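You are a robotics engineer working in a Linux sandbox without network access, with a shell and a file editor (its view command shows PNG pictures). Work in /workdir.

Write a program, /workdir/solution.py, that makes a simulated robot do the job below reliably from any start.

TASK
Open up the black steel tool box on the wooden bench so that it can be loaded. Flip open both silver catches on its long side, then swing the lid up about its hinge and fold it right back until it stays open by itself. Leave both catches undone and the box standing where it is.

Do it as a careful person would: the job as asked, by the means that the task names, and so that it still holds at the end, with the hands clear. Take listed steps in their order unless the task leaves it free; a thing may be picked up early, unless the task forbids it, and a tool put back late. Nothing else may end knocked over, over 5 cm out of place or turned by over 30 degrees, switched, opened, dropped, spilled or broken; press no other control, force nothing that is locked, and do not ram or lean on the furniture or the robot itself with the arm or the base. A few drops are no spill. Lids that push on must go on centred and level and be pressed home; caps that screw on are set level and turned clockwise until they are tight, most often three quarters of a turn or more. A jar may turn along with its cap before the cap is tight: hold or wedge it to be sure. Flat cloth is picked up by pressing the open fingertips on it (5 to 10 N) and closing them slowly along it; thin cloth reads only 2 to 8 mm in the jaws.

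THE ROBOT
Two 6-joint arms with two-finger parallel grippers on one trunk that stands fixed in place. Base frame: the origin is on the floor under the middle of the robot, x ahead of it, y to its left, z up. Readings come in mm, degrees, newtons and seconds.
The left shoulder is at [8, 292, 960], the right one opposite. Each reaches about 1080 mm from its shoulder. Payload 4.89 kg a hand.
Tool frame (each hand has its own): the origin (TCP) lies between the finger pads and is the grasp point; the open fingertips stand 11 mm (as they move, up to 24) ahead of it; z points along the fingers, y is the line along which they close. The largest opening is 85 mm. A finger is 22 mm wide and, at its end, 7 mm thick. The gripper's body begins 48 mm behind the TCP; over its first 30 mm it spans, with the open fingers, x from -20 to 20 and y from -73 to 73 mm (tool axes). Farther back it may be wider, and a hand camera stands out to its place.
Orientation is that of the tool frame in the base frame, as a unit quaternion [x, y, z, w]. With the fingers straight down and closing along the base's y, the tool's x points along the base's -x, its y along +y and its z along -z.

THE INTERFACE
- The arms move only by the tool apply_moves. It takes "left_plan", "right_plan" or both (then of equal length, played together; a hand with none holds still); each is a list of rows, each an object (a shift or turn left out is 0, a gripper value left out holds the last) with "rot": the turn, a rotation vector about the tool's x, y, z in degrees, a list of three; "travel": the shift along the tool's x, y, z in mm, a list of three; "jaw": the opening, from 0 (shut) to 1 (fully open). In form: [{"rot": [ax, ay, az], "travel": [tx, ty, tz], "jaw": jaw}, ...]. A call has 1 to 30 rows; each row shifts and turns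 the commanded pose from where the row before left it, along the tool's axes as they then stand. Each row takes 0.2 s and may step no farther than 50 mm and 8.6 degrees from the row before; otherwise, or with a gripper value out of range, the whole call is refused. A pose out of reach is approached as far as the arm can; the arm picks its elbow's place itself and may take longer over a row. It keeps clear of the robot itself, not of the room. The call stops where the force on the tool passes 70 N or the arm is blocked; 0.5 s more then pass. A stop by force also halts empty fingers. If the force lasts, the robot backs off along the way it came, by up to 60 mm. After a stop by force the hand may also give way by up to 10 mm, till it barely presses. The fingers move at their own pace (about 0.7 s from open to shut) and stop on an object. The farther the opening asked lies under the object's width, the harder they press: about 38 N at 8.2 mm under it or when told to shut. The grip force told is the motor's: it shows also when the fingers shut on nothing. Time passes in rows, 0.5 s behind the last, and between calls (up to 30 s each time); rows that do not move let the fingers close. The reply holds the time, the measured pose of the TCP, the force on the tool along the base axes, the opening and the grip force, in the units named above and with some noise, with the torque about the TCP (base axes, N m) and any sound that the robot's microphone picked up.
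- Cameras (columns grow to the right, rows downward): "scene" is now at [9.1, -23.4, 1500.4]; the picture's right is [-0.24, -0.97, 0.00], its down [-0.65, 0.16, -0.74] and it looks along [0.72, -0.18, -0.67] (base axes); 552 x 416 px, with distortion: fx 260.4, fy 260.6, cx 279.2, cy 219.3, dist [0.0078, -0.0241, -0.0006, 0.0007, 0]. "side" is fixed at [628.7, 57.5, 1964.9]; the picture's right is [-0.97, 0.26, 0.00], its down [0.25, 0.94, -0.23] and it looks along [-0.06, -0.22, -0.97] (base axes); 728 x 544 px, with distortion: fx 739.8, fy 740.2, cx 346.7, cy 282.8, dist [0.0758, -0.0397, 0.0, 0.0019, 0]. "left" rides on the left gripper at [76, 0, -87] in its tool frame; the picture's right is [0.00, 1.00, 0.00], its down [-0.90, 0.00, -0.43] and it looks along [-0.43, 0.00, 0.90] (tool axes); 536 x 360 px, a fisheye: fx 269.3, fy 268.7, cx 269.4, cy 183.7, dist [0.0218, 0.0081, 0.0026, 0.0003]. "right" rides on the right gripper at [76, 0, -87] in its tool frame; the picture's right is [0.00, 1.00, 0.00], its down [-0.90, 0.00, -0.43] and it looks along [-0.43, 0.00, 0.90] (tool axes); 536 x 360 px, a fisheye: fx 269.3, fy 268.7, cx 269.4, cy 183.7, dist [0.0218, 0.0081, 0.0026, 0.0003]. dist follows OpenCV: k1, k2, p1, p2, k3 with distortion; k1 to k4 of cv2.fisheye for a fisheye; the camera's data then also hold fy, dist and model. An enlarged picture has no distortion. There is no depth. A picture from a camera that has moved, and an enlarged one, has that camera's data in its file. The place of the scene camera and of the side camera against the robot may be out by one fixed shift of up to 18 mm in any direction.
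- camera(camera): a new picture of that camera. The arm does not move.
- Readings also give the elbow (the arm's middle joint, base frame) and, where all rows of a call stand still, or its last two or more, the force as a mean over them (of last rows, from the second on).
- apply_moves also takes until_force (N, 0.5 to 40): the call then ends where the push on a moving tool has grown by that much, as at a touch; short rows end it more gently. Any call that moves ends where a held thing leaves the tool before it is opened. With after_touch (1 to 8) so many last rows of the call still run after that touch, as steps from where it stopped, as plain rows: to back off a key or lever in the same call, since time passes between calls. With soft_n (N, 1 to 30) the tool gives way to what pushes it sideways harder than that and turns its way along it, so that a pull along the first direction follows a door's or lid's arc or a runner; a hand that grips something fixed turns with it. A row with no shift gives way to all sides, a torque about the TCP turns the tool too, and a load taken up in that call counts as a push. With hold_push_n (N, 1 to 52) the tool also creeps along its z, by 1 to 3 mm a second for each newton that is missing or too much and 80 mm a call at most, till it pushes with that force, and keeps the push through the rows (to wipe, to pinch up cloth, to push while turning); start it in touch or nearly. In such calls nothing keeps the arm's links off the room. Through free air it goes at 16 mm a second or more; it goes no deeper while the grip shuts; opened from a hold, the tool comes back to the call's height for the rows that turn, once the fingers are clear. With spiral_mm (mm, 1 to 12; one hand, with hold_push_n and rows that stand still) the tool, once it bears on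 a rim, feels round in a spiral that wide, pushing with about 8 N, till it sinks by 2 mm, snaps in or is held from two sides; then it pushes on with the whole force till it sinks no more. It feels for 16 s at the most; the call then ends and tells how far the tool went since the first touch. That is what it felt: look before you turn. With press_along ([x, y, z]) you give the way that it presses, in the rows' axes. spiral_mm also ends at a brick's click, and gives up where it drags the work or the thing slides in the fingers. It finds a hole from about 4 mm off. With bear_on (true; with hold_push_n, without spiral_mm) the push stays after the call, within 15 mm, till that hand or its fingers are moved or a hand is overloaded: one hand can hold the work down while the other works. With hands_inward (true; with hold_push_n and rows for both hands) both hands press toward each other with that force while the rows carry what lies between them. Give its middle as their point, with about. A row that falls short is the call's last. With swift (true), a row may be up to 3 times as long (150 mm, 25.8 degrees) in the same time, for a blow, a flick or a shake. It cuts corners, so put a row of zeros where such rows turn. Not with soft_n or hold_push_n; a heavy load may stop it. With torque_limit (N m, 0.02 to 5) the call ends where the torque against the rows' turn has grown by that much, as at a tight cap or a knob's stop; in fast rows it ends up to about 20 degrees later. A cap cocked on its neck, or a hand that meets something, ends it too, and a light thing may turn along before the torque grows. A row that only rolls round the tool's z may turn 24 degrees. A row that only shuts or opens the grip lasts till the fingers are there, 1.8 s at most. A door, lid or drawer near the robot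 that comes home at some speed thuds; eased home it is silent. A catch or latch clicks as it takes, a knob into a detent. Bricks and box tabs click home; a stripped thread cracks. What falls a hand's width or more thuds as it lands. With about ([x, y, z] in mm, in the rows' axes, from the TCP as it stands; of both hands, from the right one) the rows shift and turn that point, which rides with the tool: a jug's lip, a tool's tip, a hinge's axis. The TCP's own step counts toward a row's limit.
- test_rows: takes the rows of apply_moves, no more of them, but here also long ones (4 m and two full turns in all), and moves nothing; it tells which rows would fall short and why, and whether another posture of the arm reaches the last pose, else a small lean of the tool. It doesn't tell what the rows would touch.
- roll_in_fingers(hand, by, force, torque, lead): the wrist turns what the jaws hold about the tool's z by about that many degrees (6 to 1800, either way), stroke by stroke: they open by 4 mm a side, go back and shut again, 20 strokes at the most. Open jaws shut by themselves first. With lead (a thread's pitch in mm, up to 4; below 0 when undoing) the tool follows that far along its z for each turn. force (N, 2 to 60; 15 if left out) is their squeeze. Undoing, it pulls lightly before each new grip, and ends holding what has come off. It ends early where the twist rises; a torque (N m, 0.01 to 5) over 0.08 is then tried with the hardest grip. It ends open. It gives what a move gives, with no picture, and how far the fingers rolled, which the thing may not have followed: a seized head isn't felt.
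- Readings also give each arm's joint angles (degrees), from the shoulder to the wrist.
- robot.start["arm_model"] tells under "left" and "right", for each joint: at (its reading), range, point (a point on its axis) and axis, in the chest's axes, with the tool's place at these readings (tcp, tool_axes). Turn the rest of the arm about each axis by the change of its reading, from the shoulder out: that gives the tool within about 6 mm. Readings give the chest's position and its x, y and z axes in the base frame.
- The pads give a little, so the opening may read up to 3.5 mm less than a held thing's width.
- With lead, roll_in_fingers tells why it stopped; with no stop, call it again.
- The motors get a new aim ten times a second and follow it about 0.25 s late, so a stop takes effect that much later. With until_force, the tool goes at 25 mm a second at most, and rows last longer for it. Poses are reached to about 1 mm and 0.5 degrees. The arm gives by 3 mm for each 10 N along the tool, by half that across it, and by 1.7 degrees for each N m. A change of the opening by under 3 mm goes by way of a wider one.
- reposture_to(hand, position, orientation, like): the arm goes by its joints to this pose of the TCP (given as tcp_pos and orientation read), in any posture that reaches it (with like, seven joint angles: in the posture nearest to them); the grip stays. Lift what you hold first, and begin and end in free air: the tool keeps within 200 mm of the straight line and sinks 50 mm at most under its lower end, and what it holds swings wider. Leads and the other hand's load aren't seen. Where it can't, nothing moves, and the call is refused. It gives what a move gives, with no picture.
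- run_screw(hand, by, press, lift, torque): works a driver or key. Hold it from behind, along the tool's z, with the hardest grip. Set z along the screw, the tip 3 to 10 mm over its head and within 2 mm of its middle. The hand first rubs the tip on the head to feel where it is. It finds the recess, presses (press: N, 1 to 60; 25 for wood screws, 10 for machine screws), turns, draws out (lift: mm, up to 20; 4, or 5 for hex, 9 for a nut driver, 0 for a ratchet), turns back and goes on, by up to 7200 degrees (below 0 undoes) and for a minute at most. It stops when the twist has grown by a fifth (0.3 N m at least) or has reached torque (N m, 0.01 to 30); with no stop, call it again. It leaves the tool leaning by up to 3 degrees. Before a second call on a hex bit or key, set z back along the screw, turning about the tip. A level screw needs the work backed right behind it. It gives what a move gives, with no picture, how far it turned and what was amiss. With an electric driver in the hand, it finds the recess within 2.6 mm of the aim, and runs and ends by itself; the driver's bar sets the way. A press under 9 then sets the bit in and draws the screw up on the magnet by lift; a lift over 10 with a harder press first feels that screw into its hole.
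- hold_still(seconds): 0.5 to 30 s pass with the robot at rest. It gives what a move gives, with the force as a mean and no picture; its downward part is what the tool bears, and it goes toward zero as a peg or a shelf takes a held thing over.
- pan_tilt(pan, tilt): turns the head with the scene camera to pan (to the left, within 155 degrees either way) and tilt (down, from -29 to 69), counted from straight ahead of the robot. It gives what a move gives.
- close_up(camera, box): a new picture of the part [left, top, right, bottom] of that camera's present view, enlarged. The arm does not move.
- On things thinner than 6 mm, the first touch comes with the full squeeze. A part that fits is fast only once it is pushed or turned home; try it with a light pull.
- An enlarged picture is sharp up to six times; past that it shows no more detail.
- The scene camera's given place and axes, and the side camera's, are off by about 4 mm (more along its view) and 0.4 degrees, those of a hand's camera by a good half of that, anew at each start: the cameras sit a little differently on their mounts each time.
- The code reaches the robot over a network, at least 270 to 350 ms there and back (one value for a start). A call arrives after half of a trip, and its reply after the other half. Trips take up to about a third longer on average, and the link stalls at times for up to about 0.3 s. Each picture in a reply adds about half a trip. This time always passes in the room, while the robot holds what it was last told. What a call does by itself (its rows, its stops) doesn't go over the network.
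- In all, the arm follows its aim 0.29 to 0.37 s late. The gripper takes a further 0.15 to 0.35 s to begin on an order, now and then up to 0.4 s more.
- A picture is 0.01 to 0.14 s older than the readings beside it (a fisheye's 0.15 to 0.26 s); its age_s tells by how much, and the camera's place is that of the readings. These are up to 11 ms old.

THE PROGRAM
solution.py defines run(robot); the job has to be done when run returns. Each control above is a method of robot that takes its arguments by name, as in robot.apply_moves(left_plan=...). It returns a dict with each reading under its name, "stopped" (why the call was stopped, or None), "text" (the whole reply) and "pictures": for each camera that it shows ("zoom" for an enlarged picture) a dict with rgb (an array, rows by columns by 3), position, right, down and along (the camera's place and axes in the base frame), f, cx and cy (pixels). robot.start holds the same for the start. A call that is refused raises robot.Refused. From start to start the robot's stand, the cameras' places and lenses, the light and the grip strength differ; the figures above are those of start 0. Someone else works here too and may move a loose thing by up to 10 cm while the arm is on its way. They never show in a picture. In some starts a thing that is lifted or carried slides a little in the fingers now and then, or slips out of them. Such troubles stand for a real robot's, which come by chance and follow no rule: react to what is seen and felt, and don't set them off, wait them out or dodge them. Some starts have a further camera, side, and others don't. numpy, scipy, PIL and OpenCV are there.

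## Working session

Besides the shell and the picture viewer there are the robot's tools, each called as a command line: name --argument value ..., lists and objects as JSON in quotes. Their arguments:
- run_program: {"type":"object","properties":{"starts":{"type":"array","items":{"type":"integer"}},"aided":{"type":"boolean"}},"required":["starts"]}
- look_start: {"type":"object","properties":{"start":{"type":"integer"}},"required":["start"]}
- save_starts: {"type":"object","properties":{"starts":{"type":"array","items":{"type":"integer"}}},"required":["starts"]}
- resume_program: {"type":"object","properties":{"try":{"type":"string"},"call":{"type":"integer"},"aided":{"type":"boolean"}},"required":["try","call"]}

Start 0 reads:
clock: 0.0
left_tcp_pos: [355.9, 154.5, 1304.5]
left_orientation: [0.0, 1.0, 0.0, 0.0]
left_contact_force: [0.1, -0.3, 0.0]
left_wrist_torque: [-0.05, -0.04, -0.02]
left_finger_gap: 85.1
left_gripper_force: 0.0
left_joint angles: [22.2, -10.8, 0.0, 75.2, 64.5, 90.0, 22.2]
left_elbow: [-16.5, 444.7, 1379.2]
right_tcp_pos: [336.5, -193.1, 1304.3]
right_orientation: [0.0, 1.0, 0.0, 0.0]
right_contact_force: [-0.9, 0.1, -0.1]
right_wrist_torque: [0.02, -0.02, 0.0]
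right_finger_gap: 85.0
right_gripper_force: 0.0
right_joint angles: [17.4, -16.1, 0.0, 79.1, 63.0, 90.0, 17.4]
right_elbow: [-54.9, -450.1, 1368.9]
chest position: [0.0, -0.2, 959.9]
chest axes: [[1.0, -0.0002, 0.0], [0.0002, 1.0, 0.0], [0.0, 0.0, 1.0]]
head pan, tilt: [-13.8, 42.0]
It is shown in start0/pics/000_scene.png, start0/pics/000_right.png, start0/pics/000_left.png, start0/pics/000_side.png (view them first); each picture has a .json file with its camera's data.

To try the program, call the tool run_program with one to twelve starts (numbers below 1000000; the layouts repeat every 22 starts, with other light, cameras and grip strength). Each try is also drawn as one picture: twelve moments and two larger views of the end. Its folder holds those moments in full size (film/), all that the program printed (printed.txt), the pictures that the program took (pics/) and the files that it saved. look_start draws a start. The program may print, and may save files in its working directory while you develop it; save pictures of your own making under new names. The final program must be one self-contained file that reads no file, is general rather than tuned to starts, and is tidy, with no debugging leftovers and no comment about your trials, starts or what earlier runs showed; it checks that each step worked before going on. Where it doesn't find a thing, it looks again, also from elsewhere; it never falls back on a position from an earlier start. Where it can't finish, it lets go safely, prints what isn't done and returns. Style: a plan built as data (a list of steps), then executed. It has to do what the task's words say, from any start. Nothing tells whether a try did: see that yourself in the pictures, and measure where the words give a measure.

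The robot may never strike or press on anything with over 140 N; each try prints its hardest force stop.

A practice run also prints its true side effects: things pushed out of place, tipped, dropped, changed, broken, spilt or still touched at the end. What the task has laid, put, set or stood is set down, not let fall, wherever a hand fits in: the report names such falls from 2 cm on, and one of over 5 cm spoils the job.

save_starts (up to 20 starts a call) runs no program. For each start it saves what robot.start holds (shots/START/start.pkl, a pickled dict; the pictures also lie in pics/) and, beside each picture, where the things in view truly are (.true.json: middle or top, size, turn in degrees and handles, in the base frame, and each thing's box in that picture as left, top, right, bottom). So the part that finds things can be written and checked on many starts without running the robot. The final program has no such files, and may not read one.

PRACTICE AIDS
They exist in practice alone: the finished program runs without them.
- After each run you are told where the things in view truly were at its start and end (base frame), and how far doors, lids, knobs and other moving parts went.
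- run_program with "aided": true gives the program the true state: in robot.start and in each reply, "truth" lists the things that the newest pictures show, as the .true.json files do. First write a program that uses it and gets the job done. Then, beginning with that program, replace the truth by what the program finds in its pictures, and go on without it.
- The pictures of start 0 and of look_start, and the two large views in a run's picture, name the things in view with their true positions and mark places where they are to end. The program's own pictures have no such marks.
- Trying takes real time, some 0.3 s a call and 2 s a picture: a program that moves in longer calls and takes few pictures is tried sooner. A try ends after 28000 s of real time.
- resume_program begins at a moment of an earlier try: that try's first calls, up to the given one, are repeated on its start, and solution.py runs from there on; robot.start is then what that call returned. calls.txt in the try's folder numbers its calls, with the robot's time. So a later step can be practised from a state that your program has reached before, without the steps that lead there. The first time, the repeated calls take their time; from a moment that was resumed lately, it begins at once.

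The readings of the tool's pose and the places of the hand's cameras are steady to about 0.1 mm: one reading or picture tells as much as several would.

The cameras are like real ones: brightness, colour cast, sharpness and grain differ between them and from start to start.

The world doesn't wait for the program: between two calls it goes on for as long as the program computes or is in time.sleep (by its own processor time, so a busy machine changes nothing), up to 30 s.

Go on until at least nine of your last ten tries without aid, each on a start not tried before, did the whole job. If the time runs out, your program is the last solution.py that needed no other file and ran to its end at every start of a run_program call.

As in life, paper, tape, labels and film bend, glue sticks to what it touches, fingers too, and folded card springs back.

```bash
cd /workdir; ls -laR . | head -60; cat start0/pics/*.json
```

```text
.:
total 16
drwxr-xr-x  4 agent agent 4096 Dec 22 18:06 .
drwxr-xr-x 22 root  root  4096 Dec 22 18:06 ..
drwxr-xr-x  2 agent agent 4096 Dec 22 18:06 pics
drwxr-xr-x  3 agent agent 4096 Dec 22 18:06 start0

./pics:
total 8
drwxr-xr-x 2 agent agent 4096 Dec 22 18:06 .
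drwxr-xr-x 4 agent agent 4096 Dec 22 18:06 ..

./start0:
total 12
drwxr-xr-x 3 agent agent 4096 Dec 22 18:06 .
drwxr-xr-x 4 agent agent 4096 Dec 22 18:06 ..
drwxr-xr-x 2 agent agent 4096 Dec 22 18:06 pics

./start0/pics:
total 1500
drwxr-xr-x 2 agent agent   4096 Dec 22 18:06 .
drwxr-xr-x 3 agent agent   4096 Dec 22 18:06 ..
-rw-r--r-- 1 agent agent    268 Jan  1  1970 000_left.json
-rw-r--r-- 1 agent agent 298627 Jan  1  1970 000_left.png
-rw-r--r-- 1 agent agent    269 Jan  1  1970 000_right.json
-rw-r--r-- 1 agent agent 284496 Jan  1  1970 000_right.png
-rw-r--r-- 1 agent agent    272 Jan  1  1970 000_scene.json
-rw-r--r-- 1 agent agent 345930 Jan  1  1970 000_scene.png
-rw-r--r-- 1 agent agent    269 Jan  1  1970 000_side.json
-rw-r--r-- 1 agent agent 573579 Jan  1  1970 000_side.png
{"position": [280.5, 154.8, 1390.6], "right": [0.0001, 1.0, 0.0011], "down": [0.9028, -0.0005, 0.4302], "along": [0.4302, 0.0011, -0.9028], "f": 269.3, "cx": 269.4, "cy": 183.7, "fy": 268.7, "dist": [0.0218, 0.0081, 0.0026, 0.0003], "model": "fisheye", "age_s": 0.241}{"position": [260.7, -192.6, 1391.8], "right": [0.0002, 1.0, 0.0016], "down": [0.9026, -0.0008, 0.4305], "along": [0.4305, 0.0013, -0.9026], "f": 269.3, "cx": 269.4, "cy": 183.7, "fy": 268.7, "dist": [0.0218, 0.0081, 0.0026, 0.0003], "model": "fisheye", "age_s": 0.195}{"position": [9.1, -23.4, 1500.4], "right": [-0.2389, -0.9711, 0.0], "down": [-0.6503, 0.16, -0.7426], "along": [0.7211, -0.1774, -0.6697], "f": 260.4, "cx": 279.2, "cy": 219.3, "fy": 260.6, "dist": [0.0078, -0.0241, -0.0006, 0.0007, 0], "model": "radial", "age_s": 0.117}{"position": [628.7, 57.5, 1964.9], "right": [-0.9659, 0.2588, 0.0], "down": [0.2521, 0.9408, -0.2265], "along": [-0.0586, -0.2188, -0.974], "f": 739.8, "cx": 346.7, "cy": 282.8, "fy": 740.2, "dist":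 [0.0758, -0.0397, 0.0, 0.0019, 0], "model": "radial", "age_s": 0.112}
```

View /workdir/start0/pics/000_scene.png

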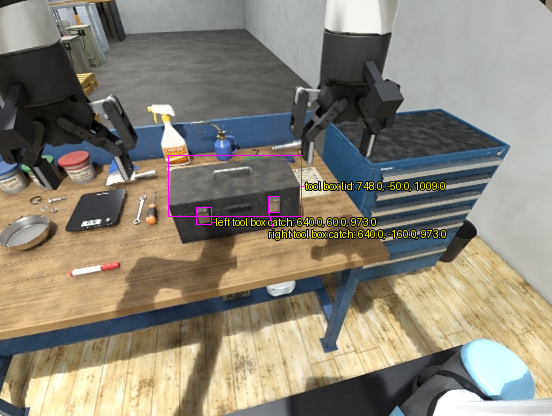

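View /workdir/start0/pics/000_right.png

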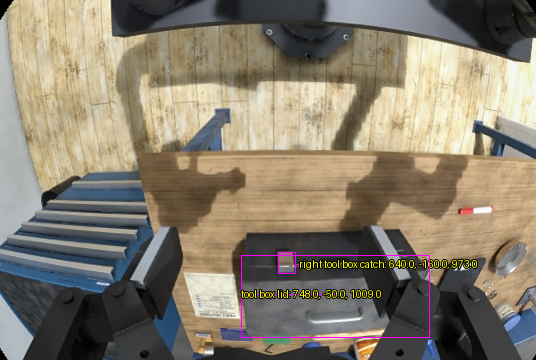

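View /workdir/start0/pics/000_left.png

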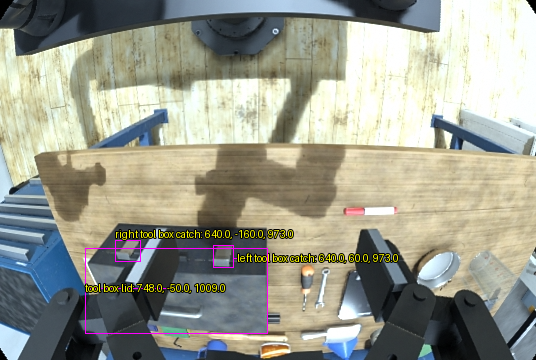

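View /workdir/start0/pics/000_side.png

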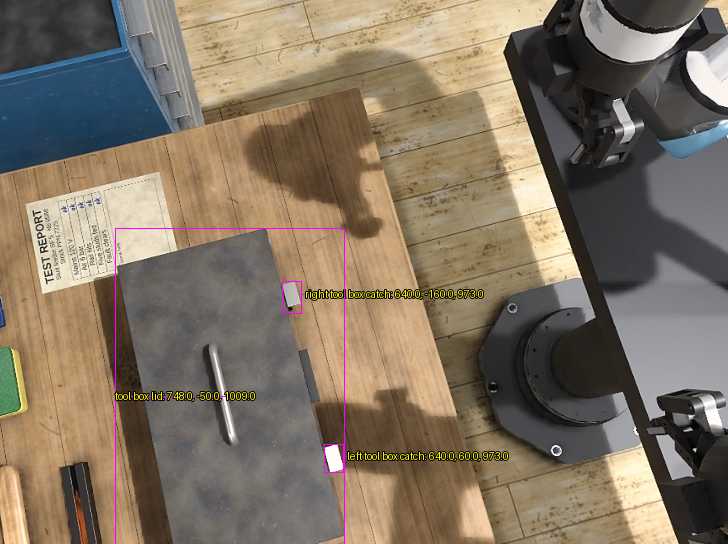

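save_starts --starts '[0,1,2,3,4,5,6,7,8,9,10,11,12,13,14,15,16,17,18,19]'

```text
shots/0: start.pkl, pics/000_scene.true.json, pics/000_right.true.json, pics/000_left.true.json, pics/000_side.true.json
shots/1: start.pkl, pics/000_scene.true.json, pics/000_right.true.json, pics/000_left.true.json, pics/000_side.true.json
shots/2: start.pkl, pics/000_scene.true.json, pics/000_right.true.json, pics/000_left.true.json, pics/000_side.true.json
shots/3: start.pkl, pics/000_scene.true.json, pics/000_right.true.json, pics/000_left.true.json, pics/000_side.true.json
shots/4: start.pkl, pics/000_scene.true.json, pics/000_right.true.json, pics/000_left.true.json, pics/000_side.true.json
shots/5: start.pkl, pics/000_scene.true.json, pics/000_right.true.json, pics/000_left.true.json, pics/000_side.true.json
shots/6: start.pkl, pics/000_scene.true.json, pics/000_right.true.json, pics/000_left.true.json, pics/000_side.true.json
shots/7: start.pkl, pics/000_scene.true.json, pics/000_right.true.json, pics/000_left.true.json, pics/000_side.true.json
shots/8: start.pkl, pics/000_scene.true.json, pics/000_right.true.json, pics/000_left.true.json, pics/000_side.true.json
shots/9: start.pkl, pics/000_scene.true.json, pics/000_right.true.json, pics/000_left.true.json, pics/000_side.true.json
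shots/10: start.pkl, pics/000_scene.true.json, pics/000_right.true.json, pics/000_left.true.json, pics/000_side.true.json
shots/11: start.pkl, pics/000_scene.true.json, pics/000_right.true.json, pics/000_left.true.json, pics/000_side.true.json
shots/12: start.pkl, pics/000_scene.true.json, pics/000_right.true.json, pics/000_left.true.json, pics/000_side.true.json
shots/13: start.pkl, pics/000_scene.true.json, pics/000_right.true.json, pics/000_left.true.json, pics/000_side.true.json
shots/14: start.pkl, pics/000_scene.true.json, pics/000_right.true.json, pics/000_left.true.json, pics/000_side.true.json
shots/15: start.pkl, pics/000_scene.true.json, pics/000_right.true.json, pics/000_left.true.json, pics/000_side.true.json
shots/16: start.pkl, pics/000_scene.true.json, pics/000_right.true.json, pics/000_left.true.json, pics/000_side.true.json
shots/17: start.pkl, pics/000_scene.true.json, pics/000_right.true.json, pics/000_left.true.json, pics/000_side.true.json
shots/18: start.pkl, pics/000_scene.true.json, pics/000_right.true.json, pics/000_left.true.json, pics/000_side.true.json
shots/19: start.pkl, pics/000_scene.true.json, pics/000_right.true.json, pics/000_left.true.json, pics/000_side.true.json
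```

save_starts --starts '[20,21,22,23,24,25,26,27,28,29,30,31,32,33,34,35,36,37,38,39]'

```text
shots/20: start.pkl, pics/000_scene.true.json, pics/000_right.true.json, pics/000_left.true.json, pics/000_side.true.json
shots/21: start.pkl, pics/000_scene.true.json, pics/000_right.true.json, pics/000_left.true.json, pics/000_side.true.json
shots/22: start.pkl, pics/000_scene.true.json, pics/000_right.true.json, pics/000_left.true.json, pics/000_side.true.json
shots/23: start.pkl, pics/000_scene.true.json, pics/000_right.true.json, pics/000_left.true.json, pics/000_side.true.json
shots/24: start.pkl, pics/000_scene.true.json, pics/000_right.true.json, pics/000_left.true.json, pics/000_side.true.json
shots/25: start.pkl, pics/000_scene.true.json, pics/000_right.true.json, pics/000_left.true.json, pics/000_side.true.json
shots/26: start.pkl, pics/000_scene.true.json, pics/000_right.true.json, pics/000_left.true.json, pics/000_side.true.json
shots/27: start.pkl, pics/000_scene.true.json, pics/000_right.true.json, pics/000_left.true.json, pics/000_side.true.json
shots/28: start.pkl, pics/000_scene.true.json, pics/000_right.true.json, pics/000_left.true.json, pics/000_side.true.json
shots/29: start.pkl, pics/000_scene.true.json, pics/000_right.true.json, pics/000_left.true.json, pics/000_side.true.json
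shots/30: start.pkl, pics/000_scene.true.json, pics/000_right.true.json, pics/000_left.true.json, pics/000_side.true.json
shots/31: start.pkl, pics/000_scene.true.json, pics/000_right.true.json, pics/000_left.true.json, pics/000_side.true.json
shots/32: start.pkl, pics/000_scene.true.json, pics/000_right.true.json, pics/000_left.true.json, pics/000_side.true.json
shots/33: start.pkl, pics/000_scene.true.json, pics/000_right.true.json, pics/000_left.true.json, pics/000_side.true.json
shots/34: start.pkl, pics/000_scene.true.json, pics/000_right.true.json, pics/000_left.true.json, pics/000_side.true.json
shots/35: start.pkl, pics/000_scene.true.json, pics/000_right.true.json, pics/000_left.true.json, pics/000_side.true.json
shots/36: start.pkl, pics/000_scene.true.json, pics/000_right.true.json, pics/000_left.true.json, pics/000_side.true.json
shots/37: start.pkl, pics/000_scene.true.json, pics/000_right.true.json, pics/000_left.true.json, pics/000_side.true.json
shots/38: start.pkl, pics/000_scene.true.json, pics/000_right.true.json, pics/000_left.true.json, pics/000_side.true.json
shots/39: start.pkl, pics/000_scene.true.json, pics/000_right.true.json, pics/000_left.true.json, pics/000_side.true.json
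```

```bash
cd /workdir; cat shots/0/pics/000_scene.true.json; echo; python3 -c "
import pickle
d=pickle.load(open('shots/0/start.pkl','rb'))
for k,v in d.items():
    if k=='pictures':
        for c,p in v.items(): print(c,{a:(b.shape if hasattr(b,'shape') else b) for a,b in p.items()})
    else: print(k,':',v)
"; nproc; free -g; python3 -V; pip list 2>/dev/null
```

```text
{"time_s": 0.0, "things": [{"name": "left tool box catch", "centre": [640.0, 60.0, 973.0], "handles": [[635.0, 60.0, 991.0]], "moves": "turns", "axis": [0.0, -1.0, 0.0], "pivot": [646.0, 60.0, 942.0], "now": 0.2, "shut_open": [0.0, 100.0], "box": [196, 207, 211, 224]}, {"name": "right tool box catch", "centre": [640.0, -160.0, 973.0], "handles": [[635.0, -160.0, 991.0]], "moves": "turns", "axis": [0.0, -1.0, 0.0], "pivot": [646.0, -160.0, 942.0], "now": 0.2, "shut_open": [0.0, 100.0], "box": [268, 196, 279, 212]}, {"name": "tool box lid", "centre": [748.0, -50.0, 1009.0], "handles": [[641.0, -50.0, 980.0]], "moves": "turns", "axis": [0.0, 1.0, 0.0], "pivot": [852.0, -50.0, 973.0], "now": -0.0, "shut_open": [0.0, 105.0], "box": [168, 155, 301, 216]}]}
stopped : None
text : clock: 0.0
left_tcp_pos: [355.9, 154.5, 1304.5]
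left_orientation: [0.0, 1.0, 0.0, 0.0]
left_contact_force: [0.1, -0.3, 0.0]
left_wrist_torque: [-0.05, -0.04, -0.02]
left_finger_gap: 85.1
left_gripper_force: 0.0
left_joint angles: [22.2, -10.8, 0.0, 75.2, 64.5, 90.0, 22.2]
left_elbow: [-16.5, 444.7, 1379.2]
right_tcp_pos: [336.5, -193.1, 1304.3]
right_orientation: [0.0, 1.0, 0.0, 0.0]
right_contact_force: [-0.9, 0.1, -0.1]
right_wrist_torque: [0.02, -0.02, 0.0]
right_finger_gap: 85.0
right_gripper_force: 0.0
right_joint angles: [17.4, -16.1, 0.0, 79.1, 63.0, 90.0, 17.4]
right_elbow: [-54.9, -450.1, 1368.9]
chest position: [0.0, -0.2, 959.9]
chest axes: [[1.0, -0.0002, 0.0], [0.0002, 1.0, 0.0], [0.0, 0.0, 1.0]]
head pan, tilt: [-13.8, 42.0]
clock : 0.0
left_tcp_pos : [355.9, 154.5, 1304.5]
left_orientation : [0.0, 1.0, 0.0, 0.0]
left_contact_force : [0.1, -0.3, 0.0]
left_wrist_torque : [-0.05, -0.04, -0.02]
left_finger_gap : 85.1
left_gripper_force : 0.0
left_joint angles : [22.2, -10.8, 0.0, 75.2, 64.5, 90.0, 22.2]
left_elbow : [-16.5, 444.7, 1379.2]
right_tcp_pos : [336.5, -193.1, 1304.3]
right_orientation : [0.0, 1.0, 0.0, 0.0]
right_contact_force : [-0.9, 0.1, -0.1]
right_wrist_torque : [0.02, -0.02, 0.0]
right_finger_gap : 85.0
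right_gripper_force : 0.0
right_joint angles : [17.4, -16.1, 0.0, 79.1, 63.0, 90.0, 17.4]
right_elbow : [-54.9, -450.1, 1368.9]
chest position : [0.0, -0.2, 959.9]
chest axes : [[1.0, -0.0002, 0.0], [0.0002, 1.0, 0.0], [0.0, 0.0, 1.0]]
head pan, tilt : [-13.8, 42.0]
scene {'position': (3,), 'right': (3,), 'down': (3,), 'along': (3,), 'f': 260.4, 'cx': 279.2, 'cy': 219.3, 'fy': 260.6, 'dist': (5,), 'model': 'radial', 'age_s': 0.117, 'rgb': (416, 552, 3)}
right {'position': (3,), 'right': (3,), 'down': (3,), 'along': (3,), 'f': 269.3, 'cx': 269.4, 'cy': 183.7, 'fy': 268.7, 'dist': (4,), 'model': 'fisheye', 'age_s': 0.195, 'rgb': (360, 536, 3)}
left {'position': (3,), 'right': (3,), 'down': (3,), 'along': (3,), 'f': 269.3, 'cx': 269.4, 'cy': 183.7, 'fy': 268.7, 'dist': (4,), 'model': 'fisheye', 'age_s': 0.241, 'rgb': (360, 536, 3)}
side {'position': (3,), 'right': (3,), 'down': (3,), 'along': (3,), 'f': 739.8, 'cx': 346.7, 'cy': 282.8, 'fy': 740.2, 'dist': (5,), 'model': 'radial', 'age_s': 0.112, 'rgb': (544, 728, 3)}
arm_model : {'left': {'at': [22.19, -10.77, 0.0, 75.24, 64.47, 90.0, 22.18], 'range': [[-170.0, 170.0], [-95.0, 112.0], [0.0, 0.0], [2.0, 164.0], [-66.0, 273.0], [-170.0, 170.0], [-175.0, 175.0]], 'point': [[60.0, 420.0, 0.0], [7.9, 292.2, 0.0], [7.9, 292.2, 0.0], [-16.2, 443.5, 417.5], [311.4, 309.9, 586.5], [263.4, 192.3, 586.5], [356.0, 154.5, 486.5]], 'axis': [[0.0, 0.0, -1.0], [0.3777, 0.9259, 0.0], [0.0, 0.0, 0.0], [0.3777, 0.9259, 0.0], [-0.3777, -0.9259, 0.0], [0.9259, -0.3777, 0.0], [0.0, 0.0001, 1.0]], 'slides': [False, False, False, False, False, False, False], 'tcp': [356.0, 154.5, 344.4], 'tool_axes': [[-1.0, 0.0002, 0.0], [0.0002, 1.0, -0.0001], [0.0, -0.0001, -1.0]]}, 'right': {'at': [17.37, -16.06, 0.0, 79.07, 63.01, 89.99, 17.38], 'range': [[-170.0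, 170.0], [-95.0, 112.0], [0.0, 0.0], [2.0, 164.0], [-66.0, 273.0], [-170.0, 170.0], [-175.0, 175.0]], 'point': [[60.0, -420.0, 0.0], [18.8, -288.3, 0.0], [18.8, -288.3, 0.0], [-54.3, -448.4, 408.4], [279.0, -344.2, 586.3], [241.1, -222.9, 586.3], [336.6, -193.1, 486.3]], 'axis': [[0.0, 0.0, 1.0], [-0.2985, 0.9544, 0.0], [0.0, 0.0, 0.0], [-0.2985, 0.9544, 0.0], [0.2985, -0.9544, 0.0], [-0.9544, -0.2985, 0.0], [0.0, 0.0001, -1.0]], 'slides': [False, False, False, False, False, False, False], 'tcp': [336.6, -193.1, 344.3], 'tool_axes': [[-1.0, 0.0002, 0.0], [0.0002, 1.0, 0.0001], [0.0, 0.0001, -1.0]]}}
2
               total        used        free      shared  buff/cache   available
Mem:               3           0           3           0           0           3
Swap:              0           0           0
Python 3.13.15
```

```bash
cd /workdir; cat > /tmp/sum.py <<'E'
import pickle,json,numpy as np
for s in range(40):
    d=pickle.load(open(f'shots/{s}/start.pkl','rb'))
    T={}
    for c in d['pictures']:
        for t in json.load(open(f'shots/{s}/pics/000_{c}.true.json'))['things']: T[t['name']]=t
    L,R,D=T.get('left tool box catch'),T.get('right tool box catch'),T.get('tool box lid')
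    ax=np.array(D['axis']); 
    print(s,list(T) if len(T)!=3 else '','L',L['pivot'],L['handles'],'R',R['pivot'],'lid',D['centre'],D['pivot'],D['handles'],'yaw %.1f'%np.degrees(np.arctan2(-ax[0],ax[1])),L['shut_open'],D['shut_open'],L['now'],R['now'],'| ch',d['chest position'],d['head pan, tilt'],d['left_tcp_pos'],d['right_tcp_pos'],len(d['pictures']))
E
python3 /tmp/sum.py; python3 -c "
import cv2,scipy,numpy,PIL;print(cv2.__version__,scipy.__version__,numpy.__version__,PIL.__version__)"; python3 -c "import matplotlib"
```

```text
0  L [646.0, 60.0, 942.0] [[635.0, 60.0, 991.0]] R [646.0, -160.0, 942.0] lid [748.0, -50.0, 1009.0] [852.0, -50.0, 973.0] [[641.0, -50.0, 980.0]] yaw -0.0 [0.0, 100.0] [0.0, 105.0] 0.2 0.2 | ch [0.0, -0.2, 959.9] [-13.8, 42.0] [355.9, 154.5, 1304.5] [336.5, -193.1, 1304.3] 4
1  L [596.0, 160.0, 942.0] [[585.0, 160.0, 991.0]] R [596.0, -60.0, 942.0] lid [698.0, 50.0, 1009.0] [802.0, 50.0, 973.0] [[591.0, 50.0, 980.0]] yaw -0.0 [0.0, 100.0] [0.0, 105.0] 0.2 0.2 | ch [-0.0, 0.1, 960.1] [3.9, 37.3] [344.0, 180.0, 1304.5] [376.9, -92.6, 1351.8] 4
2  L [596.0, 110.0, 942.0] [[585.0, 110.0, 991.0]] R [596.0, -110.0, 942.0] lid [698.0, 0.0, 1009.0] [802.0, 0.0, 973.0] [[591.0, 0.0, 980.0]] yaw -0.0 [0.0, 100.0] [0.0, 105.0] 0.2 0.2 | ch [0.1, -0.2, 959.9] [-8.9, 30.7] [357.7, 150.5, 1304.4] [364.0, -134.9, 1332.1] 4
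3  L [646.0, 60.0, 942.0] [[635.0, 60.0, 991.0]] R [646.0, -160.0, 942.0] lid [748.0, -50.0, 1009.0] [852.0, -50.0, 973.0] [[641.0, -50.0, 980.0]] yaw -0.0 [0.0, 100.0] [0.0, 105.0] 0.2 0.2 | ch [-0.1, -0.1, 959.9] [-8.4, 24.5] [363.2, 136.0, 1304.4] [327.5, -207.7, 1368.6] 4
4  L [596.0, 160.0, 942.0] [[585.0, 160.0, 991.0]] R [596.0, -60.0, 942.0] lid [698.0, 50.0, 1009.0] [802.0, 50.0, 973.0] [[591.0, 50.0, 980.0]] yaw -0.0 [0.0, 100.0] [0.0, 105.0] 0.2 0.2 | ch [-0.1, -0.0, 959.9] [-3.9, 24.9] [355.8, 154.4, 1304.4] [359.7, -145.2, 1304.4] 4
5  L [596.0, 110.0, 942.0] [[585.0, 110.0, 991.0]] R [596.0, -110.0, 942.0] lid [698.0, 0.0, 1009.0] [802.0, 0.0, 973.0] [[591.0, 0.0, 980.0]] yaw -0.0 [0.0, 100.0] [0.0, 105.0] 0.2 0.2 | ch [0.2, -0.2, 960.0] [-1.3, 42.5] [366.4, 127.4, 1304.3] [370.0, -118.8, 1304.4] 4
6  L [646.0, 60.0, 942.0] [[635.0, 60.0, 991.0]] R [646.0, -160.0, 942.0] lid [748.0, -50.0, 1009.0] [852.0, -50.0, 973.0] [[641.0, -50.0, 980.0]] yaw -0.0 [0.0, 100.0] [0.0, 105.0] 0.2 0.2 | ch [-0.0, -0.2, 959.9] [-11.1, 28.4] [355.5, 155.8, 1304.4] [339.0, -188.8, 1304.4] 4
7  L [596.0, 160.0, 942.0] [[585.0, 160.0, 991.0]] R [596.0, -60.0, 942.0] lid [698.0, 50.0, 1009.0] [802.0, 50.0, 973.0] [[591.0, 50.0, 980.0]] yaw -0.0 [0.0, 100.0] [0.0, 105.0] 0.2 0.2 | ch [0.1, 0.2, 959.9] [-6.4, 32.2] [342.7, 181.7, 1304.5] [375.0, -101.6, 1304.3] 4
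8  L [596.0, 110.0, 942.0] [[585.0, 110.0, 991.0]] R [596.0, -110.0, 942.0] lid [698.0, 0.0, 1009.0] [802.0, 0.0, 973.0] [[591.0, 0.0, 980.0]] yaw -0.0 [0.0, 100.0] [0.0, 105.0] 0.2 0.2 | ch [-0.2, -0.2, 959.9] [7.2, 29.0] [359.4, 146.0, 1349.5] [369.8, -117.0, 1304.4] 4
9  L [596.0, 160.0, 942.0] [[585.0, 160.0, 991.0]] R [596.0, -60.0, 942.0] lid [698.0, 50.0, 1009.0] [802.0, 50.0, 973.0] [[591.0, 50.0, 980.0]] yaw -0.0 [0.0, 100.0] [0.0, 105.0] 0.2 0.2 | ch [0.1, 0.1, 959.9] [-1.2, 31.9] [354.6, 157.8, 1304.5] [361.1, -142.2, 1327.1] 4
10  L [596.0, 110.0, 942.0] [[585.0, 110.0, 991.0]] R [596.0, -110.0, 942.0] lid [698.0, 0.0, 1009.0] [802.0, 0.0, 973.0] [[591.0, 0.0, 980.0]] yaw -0.0 [0.0, 100.0] [0.0, 105.0] 0.2 0.2 | ch [0.0, 0.1, 959.9] [11.1, 32.8] [356.5, 153.7, 1341.9] [342.0, -183.0, 1304.4] 4
11  L [596.0, 160.0, 942.0] [[585.0, 160.0, 991.0]] R [596.0, -60.0, 942.0] lid [698.0, 50.0, 1009.0] [802.0, 50.0, 973.0] [[591.0, 50.0, 980.0]] yaw -0.0 [0.0, 100.0] [0.0, 105.0] 0.2 0.2 | ch [-0.1, 0.0, 960.1] [-6.8, 28.9] [354.4, 157.9, 1304.3] [364.2, -133.7, 1343.1] 4
12  L [596.0, 110.0, 942.0] [[585.0, 110.0, 991.0]] R [596.0, -110.0, 942.0] lid [698.0, 0.0, 1009.0] [802.0, 0.0, 973.0] [[591.0, 0.0, 980.0]] yaw -0.0 [0.0, 100.0] [0.0, 105.0] 0.2 0.2 | ch [0.1, 0.0, 960.0] [13.0, 40.1] [369.0, 119.7, 1327.6] [350.0, -167.6, 1304.2] 4
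13  L [596.0, 160.0, 942.0] [[585.0, 160.0, 991.0]] R [596.0, -60.0, 942.0] lid [698.0, 50.0, 1009.0] [802.0, 50.0, 973.0] [[591.0, 50.0, 980.0]] yaw -0.0 [0.0, 100.0] [0.0, 105.0] 0.2 0.2 | ch [-0.1, 0.1, 960.1] [12.6, 36.9] [336.9, 192.4, 1304.4] [360.0, -144.8, 1304.3] 4
14  L [596.0, 110.0, 942.0] [[585.0, 110.0, 991.0]] R [596.0, -110.0, 942.0] lid [698.0, 0.0, 1009.0] [802.0, 0.0, 973.0] [[591.0, 0.0, 980.0]] yaw -0.0 [0.0, 100.0] [0.0, 105.0] 0.2 0.2 | ch [-0.1, 0.0, 960.1] [-2.6, 32.4] [355.1, 156.6, 1304.4] [349.7, -168.4, 1366.6] 4
15  L [596.0, 110.0, 942.0] [[585.0, 110.0, 991.0]] R [596.0, -110.0, 942.0] lid [698.0, 0.0, 1009.0] [802.0, 0.0, 973.0] [[591.0, 0.0, 980.0]] yaw -0.0 [0.0, 100.0] [0.0, 105.0] 0.2 0.2 | ch [-0.1, 0.0, 960.2] [6.4, 31.4] [365.6, 129.8, 1304.5] [357.0, -151.7, 1304.7] 4
16  L [596.0, 110.0, 942.0] [[585.0, 110.0, 991.0]] R [596.0, -110.0, 942.0] lid [698.0, 0.0, 1009.0] [802.0, 0.0, 973.0] [[591.0, 0.0, 980.0]] yaw -0.0 [0.0, 100.0] [0.0, 105.0] 0.2 0.2 | ch [0.1, -0.0, 960.1] [8.6, 28.6] [369.0, 119.4, 1304.5] [369.0, -119.4, 1342.5] 4
17  L [596.0, 110.0, 942.0] [[585.0, 110.0, 991.0]] R [596.0, -110.0, 942.0] lid [698.0, 0.0, 1009.0] [802.0, 0.0, 973.0] [[591.0, 0.0, 980.0]] yaw -0.0 [0.0, 100.0] [0.0, 105.0] 0.2 0.2 | ch [0.2, -0.2, 960.0] [-12.6, 26.5] [369.5, 118.7, 1361.9] [356.5, -153.3, 1304.4] 4
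18  L [596.0, 110.0, 942.0] [[585.0, 110.0, 991.0]] R [596.0, -110.0, 942.0] lid [698.0, 0.0, 1009.0] [802.0, 0.0, 973.0] [[591.0, 0.0, 980.0]] yaw -0.0 [0.0, 100.0] [0.0, 105.0] 0.2 0.2 | ch [0.1, -0.1, 960.0] [4.5, 29.7] [353.1, 160.5, 1344.4] [345.1, -177.3, 1304.1] 4
19  L [596.0, 110.0, 942.0] [[585.0, 110.0, 991.0]] R [596.0, -110.0, 942.0] lid [698.0, 0.0, 1009.0] [802.0, 0.0, 973.0] [[591.0, 0.0, 980.0]] yaw -0.0 [0.0, 100.0] [0.0, 105.0] 0.2 0.2 | ch [-0.0, 0.0, 960.0] [-3.2, 31.9] [367.2, 124.9, 1367.2] [353.9, -159.2, 1333.7] 4
20  L [596.0, 110.0, 942.0] [[585.0, 110.0, 991.0]] R [596.0, -110.0, 942.0] lid [698.0, 0.0, 1009.0] [802.0, 0.0, 973.0] [[591.0, 0.0, 980.0]] yaw -0.0 [0.0, 100.0] [0.0, 105.0] 0.2 0.2 | ch [0.1, 0.1, 959.9] [-2.1, 30.1] [358.3, 148.7, 1304.6] [356.0, -153.9, 1355.6] 4
21  L [596.0, 110.0, 942.0] [[585.0, 110.0, 991.0]] R [596.0, -110.0, 942.0] lid [698.0, 0.0, 1009.0] [802.0, 0.0, 973.0] [[591.0, 0.0, 980.0]] yaw -0.0 [0.0, 100.0] [0.0, 105.0] 0.2 0.2 | ch [0.0, -0.0, 959.9] [9.1, 42.9] [351.7, 164.2, 1304.3] [365.3, -131.1, 1337.7] 4
22  L [646.0, 60.0, 942.0] [[635.0, 60.0, 991.0]] R [646.0, -160.0, 942.0] lid [748.0, -50.0, 1009.0] [852.0, -50.0, 973.0] [[641.0, -50.0, 980.0]] yaw -0.0 [0.0, 100.0] [0.0, 105.0] 0.2 0.2 | ch [0.1, 0.0, 960.0] [1.0, 42.5] [373.7, 104.4, 1304.3] [325.8, -210.6, 1347.7] 4
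23  L [596.0, 160.0, 942.0] [[585.0, 160.0, 991.0]] R [596.0, -60.0, 942.0] lid [698.0, 50.0, 1009.0] [802.0, 50.0, 973.0] [[591.0, 50.0, 980.0]] yaw -0.0 [0.0, 100.0] [0.0, 105.0] 0.2 0.2 | ch [0.1, -0.1, 960.0] [-0.7, 39.1] [356.4, 153.7, 1359.4] [377.0, -91.2, 1304.3] 4
24  L [596.0, 110.0, 942.0] [[585.0, 110.0, 991.0]] R [596.0, -110.0, 942.0] lid [698.0, 0.0, 1009.0] [802.0, 0.0, 973.0] [[591.0, 0.0, 980.0]] yaw -0.0 [0.0, 100.0] [0.0, 105.0] 0.2 0.2 | ch [0.1, 0.1, 959.9] [-7.7, 31.9] [362.7, 138.0, 1329.1] [358.2, -148.8, 1304.2] 4
25  L [646.0, 60.0, 942.0] [[635.0, 60.0, 991.0]] R [646.0, -160.0, 942.0] lid [748.0, -50.0, 1009.0] [852.0, -50.0, 973.0] [[641.0, -50.0, 980.0]] yaw -0.0 [0.0, 100.0] [0.0, 105.0] 0.2 0.2 | ch [-0.1, -0.2, 960.1] [-4.1, 39.6] [357.8, 150.6, 1350.3] [347.2, -172.7, 1304.2] 4
26  L [596.0, 160.0, 942.0] [[585.0, 160.0, 991.0]] R [596.0, -60.0, 942.0] lid [698.0, 50.0, 1009.0] [802.0, 50.0, 973.0] [[591.0, 50.0, 980.0]] yaw -0.0 [0.0, 100.0] [0.0, 105.0] 0.2 0.2 | ch [-0.0, 0.1, 959.9] [6.3, 27.3] [352.2, 162.8, 1304.5] [363.5, -136.1, 1304.5] 4
27  L [596.0, 110.0, 942.0] [[585.0, 110.0, 991.0]] R [596.0, -110.0, 942.0] lid [698.0, 0.0, 1009.0] [802.0, 0.0, 973.0] [[591.0, 0.0, 980.0]] yaw -0.0 [0.0, 100.0] [0.0, 105.0] 0.2 0.2 | ch [-0.1, 0.1, 960.0] [5.8, 41.3] [368.8, 120.1, 1304.3] [344.5, -178.8, 1304.4] 4
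28  L [646.0, 60.0, 942.0] [[635.0, 60.0, 991.0]] R [646.0, -160.0, 942.0] lid [748.0, -50.0, 1009.0] [852.0, -50.0, 973.0] [[641.0, -50.0, 980.0]] yaw -0.0 [0.0, 100.0] [0.0, 105.0] 0.2 0.2 | ch [0.1, 0.0, 960.1] [-13.0, 29.4] [371.9, 111.3, 1304.8] [328.6, -206.4, 1351.4] 4
29  L [596.0, 160.0, 942.0] [[585.0, 160.0, 991.0]] R [596.0, -60.0, 942.0] lid [698.0, 50.0, 1009.0] [802.0, 50.0, 973.0] [[591.0, 50.0, 980.0]] yaw -0.0 [0.0, 100.0] [0.0, 105.0] 0.2 0.2 | ch [0.2, -0.1, 960.0] [4.0, 29.2] [346.9, 174.0, 1304.7] [365.5, -129.9, 1304.4] 4
30  L [596.0, 110.0, 942.0] [[585.0, 110.0, 991.0]] R [596.0, -110.0, 942.0] lid [698.0, 0.0, 1009.0] [802.0, 0.0, 973.0] [[591.0, 0.0, 980.0]] yaw -0.0 [0.0, 100.0] [0.0, 105.0] 0.2 0.2 | ch [0.1, 0.1, 960.0] [6.1, 34.9] [365.0, 130.8, 1304.3] [351.3, -164.6, 1304.3] 4
31  L [596.0, 160.0, 942.0] [[585.0, 160.0, 991.0]] R [596.0, -60.0, 942.0] lid [698.0, 50.0, 1009.0] [802.0, 50.0, 973.0] [[591.0, 50.0, 980.0]] yaw -0.0 [0.0, 100.0] [0.0, 105.0] 0.2 0.2 | ch [-0.0, 0.0, 960.1] [1.4, 37.2] [342.7, 181.9, 1356.1] [376.6, -93.3, 1304.5] 4
32  L [596.0, 110.0, 942.0] [[585.0, 110.0, 991.0]] R [596.0, -110.0, 942.0] lid [698.0, 0.0, 1009.0] [802.0, 0.0, 973.0] [[591.0, 0.0, 980.0]] yaw -0.0 [0.0, 100.0] [0.0, 105.0] 0.2 0.2 | ch [0.2, -0.1, 959.9] [-7.5, 39.6] [369.0, 120.0, 1328.7] [350.3, -167.3, 1333.6] 4
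33  L [596.0, 160.0, 942.0] [[585.0, 160.0, 991.0]] R [596.0, -60.0, 942.0] lid [698.0, 50.0, 1009.0] [802.0, 50.0, 973.0] [[591.0, 50.0, 980.0]] yaw -0.0 [0.0, 100.0] [0.0, 105.0] 0.2 0.2 | ch [0.1, -0.0, 959.8] [-3.0, 41.5] [351.0, 165.6, 1337.0] [370.6, -115.2, 1325.0] 4
34  L [596.0, 110.0, 942.0] [[585.0, 110.0, 991.0]] R [596.0, -110.0, 942.0] lid [698.0, 0.0, 1009.0] [802.0, 0.0, 973.0] [[591.0, 0.0, 980.0]] yaw -0.0 [0.0, 100.0] [0.0, 105.0] 0.2 0.2 | ch [-0.0, -0.0, 960.0] [-4.5, 29.3] [355.7, 154.9, 1304.5] [364.5, -132.7, 1335.2] 4
35  L [596.0, 160.0, 942.0] [[585.0, 160.0, 991.0]] R [596.0, -60.0, 942.0] lid [698.0, 50.0, 1009.0] [802.0, 50.0, 973.0] [[591.0, 50.0, 980.0]] yaw -0.0 [0.0, 100.0] [0.0, 105.0] 0.2 0.2 | ch [0.1, 0.0, 959.9] [14.9, 43.4] [396.5, 260.2, 1304.3] [366.4, -127.5, 1353.2] 4
36  L [596.0, 110.0, 942.0] [[585.0, 110.0, 991.0]] R [596.0, -110.0, 942.0] lid [698.0, 0.0, 1009.0] [802.0, 0.0, 973.0] [[591.0, 0.0, 980.0]] yaw -0.0 [0.0, 100.0] [0.0, 105.0] 0.2 0.2 | ch [-0.1, -0.0, 959.9] [-10.3, 36.4] [364.5, 133.2, 1304.5] [354.8, -156.9, 1304.1] 4
37  L [596.0, 110.0, 942.0] [[585.0, 110.0, 991.0]] R [596.0, -110.0, 942.0] lid [698.0, 0.0, 1009.0] [802.0, 0.0, 973.0] [[591.0, 0.0, 980.0]] yaw -0.0 [0.0, 100.0] [0.0, 105.0] 0.2 0.2 | ch [0.0, -0.1, 959.9] [-3.4, 32.0] [350.9, 165.9, 1304.5] [354.6, -157.5, 1304.4] 4
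38  L [596.0, 110.0, 942.0] [[585.0, 110.0, 991.0]] R [596.0, -110.0, 942.0] lid [698.0, 0.0, 1009.0] [802.0, 0.0, 973.0] [[591.0, 0.0, 980.0]] yaw -0.0 [0.0, 100.0] [0.0, 105.0] 0.2 0.2 | ch [0.1, -0.1, 960.1] [13.6, 37.1] [363.9, 134.4, 1355.2] [342.6, -182.2, 1366.1] 4
39  L [596.0, 110.0, 942.0] [[585.0, 110.0, 991.0]] R [596.0, -110.0, 942.0] lid [698.0, 0.0, 1009.0] [802.0, 0.0, 973.0] [[591.0, 0.0, 980.0]] yaw -0.0 [0.0, 100.0] [0.0, 105.0] 0.2 0.2 | ch [-0.0, -0.1, 960.0] [-1.5, 25.0] [345.5, 176.8, 1356.2] [356.3, -153.3, 1357.7] 4
4.12.0 1.16.1 2.3.5 12.3.0Traceback (most recent call last):
  File "<string>", line 1, in <module>
    import matplotlib
ModuleNotFoundError: No module named 'matplotlib'
```

```bash
cd /workdir; mkdir -p v; cat > /tmp/mont.py <<'E'
import pickle,numpy as np,cv2
for k,rng in enumerate([range(0,12),range(12,24)]):
    ims=[]
    for s in rng:
        d=pickle.load(open(f'shots/{s}/start.pkl','rb'))
        im=d['pictures']['scene']['rgb'].copy()
        im=cv2.resize(im,(552,416))
        cv2.putText(im,str(s),(5,25),0,0.9,(255,0,0),2)
        ims.append(im)
    m=np.vstack([np.hstack(ims[i:i+3]) for i in range(0,12,3)])
    cv2.imwrite(f'v/scenes{k}.png',m[...,::-1])
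E
python3 /tmp/mont.py
```

```text
(no output)
```

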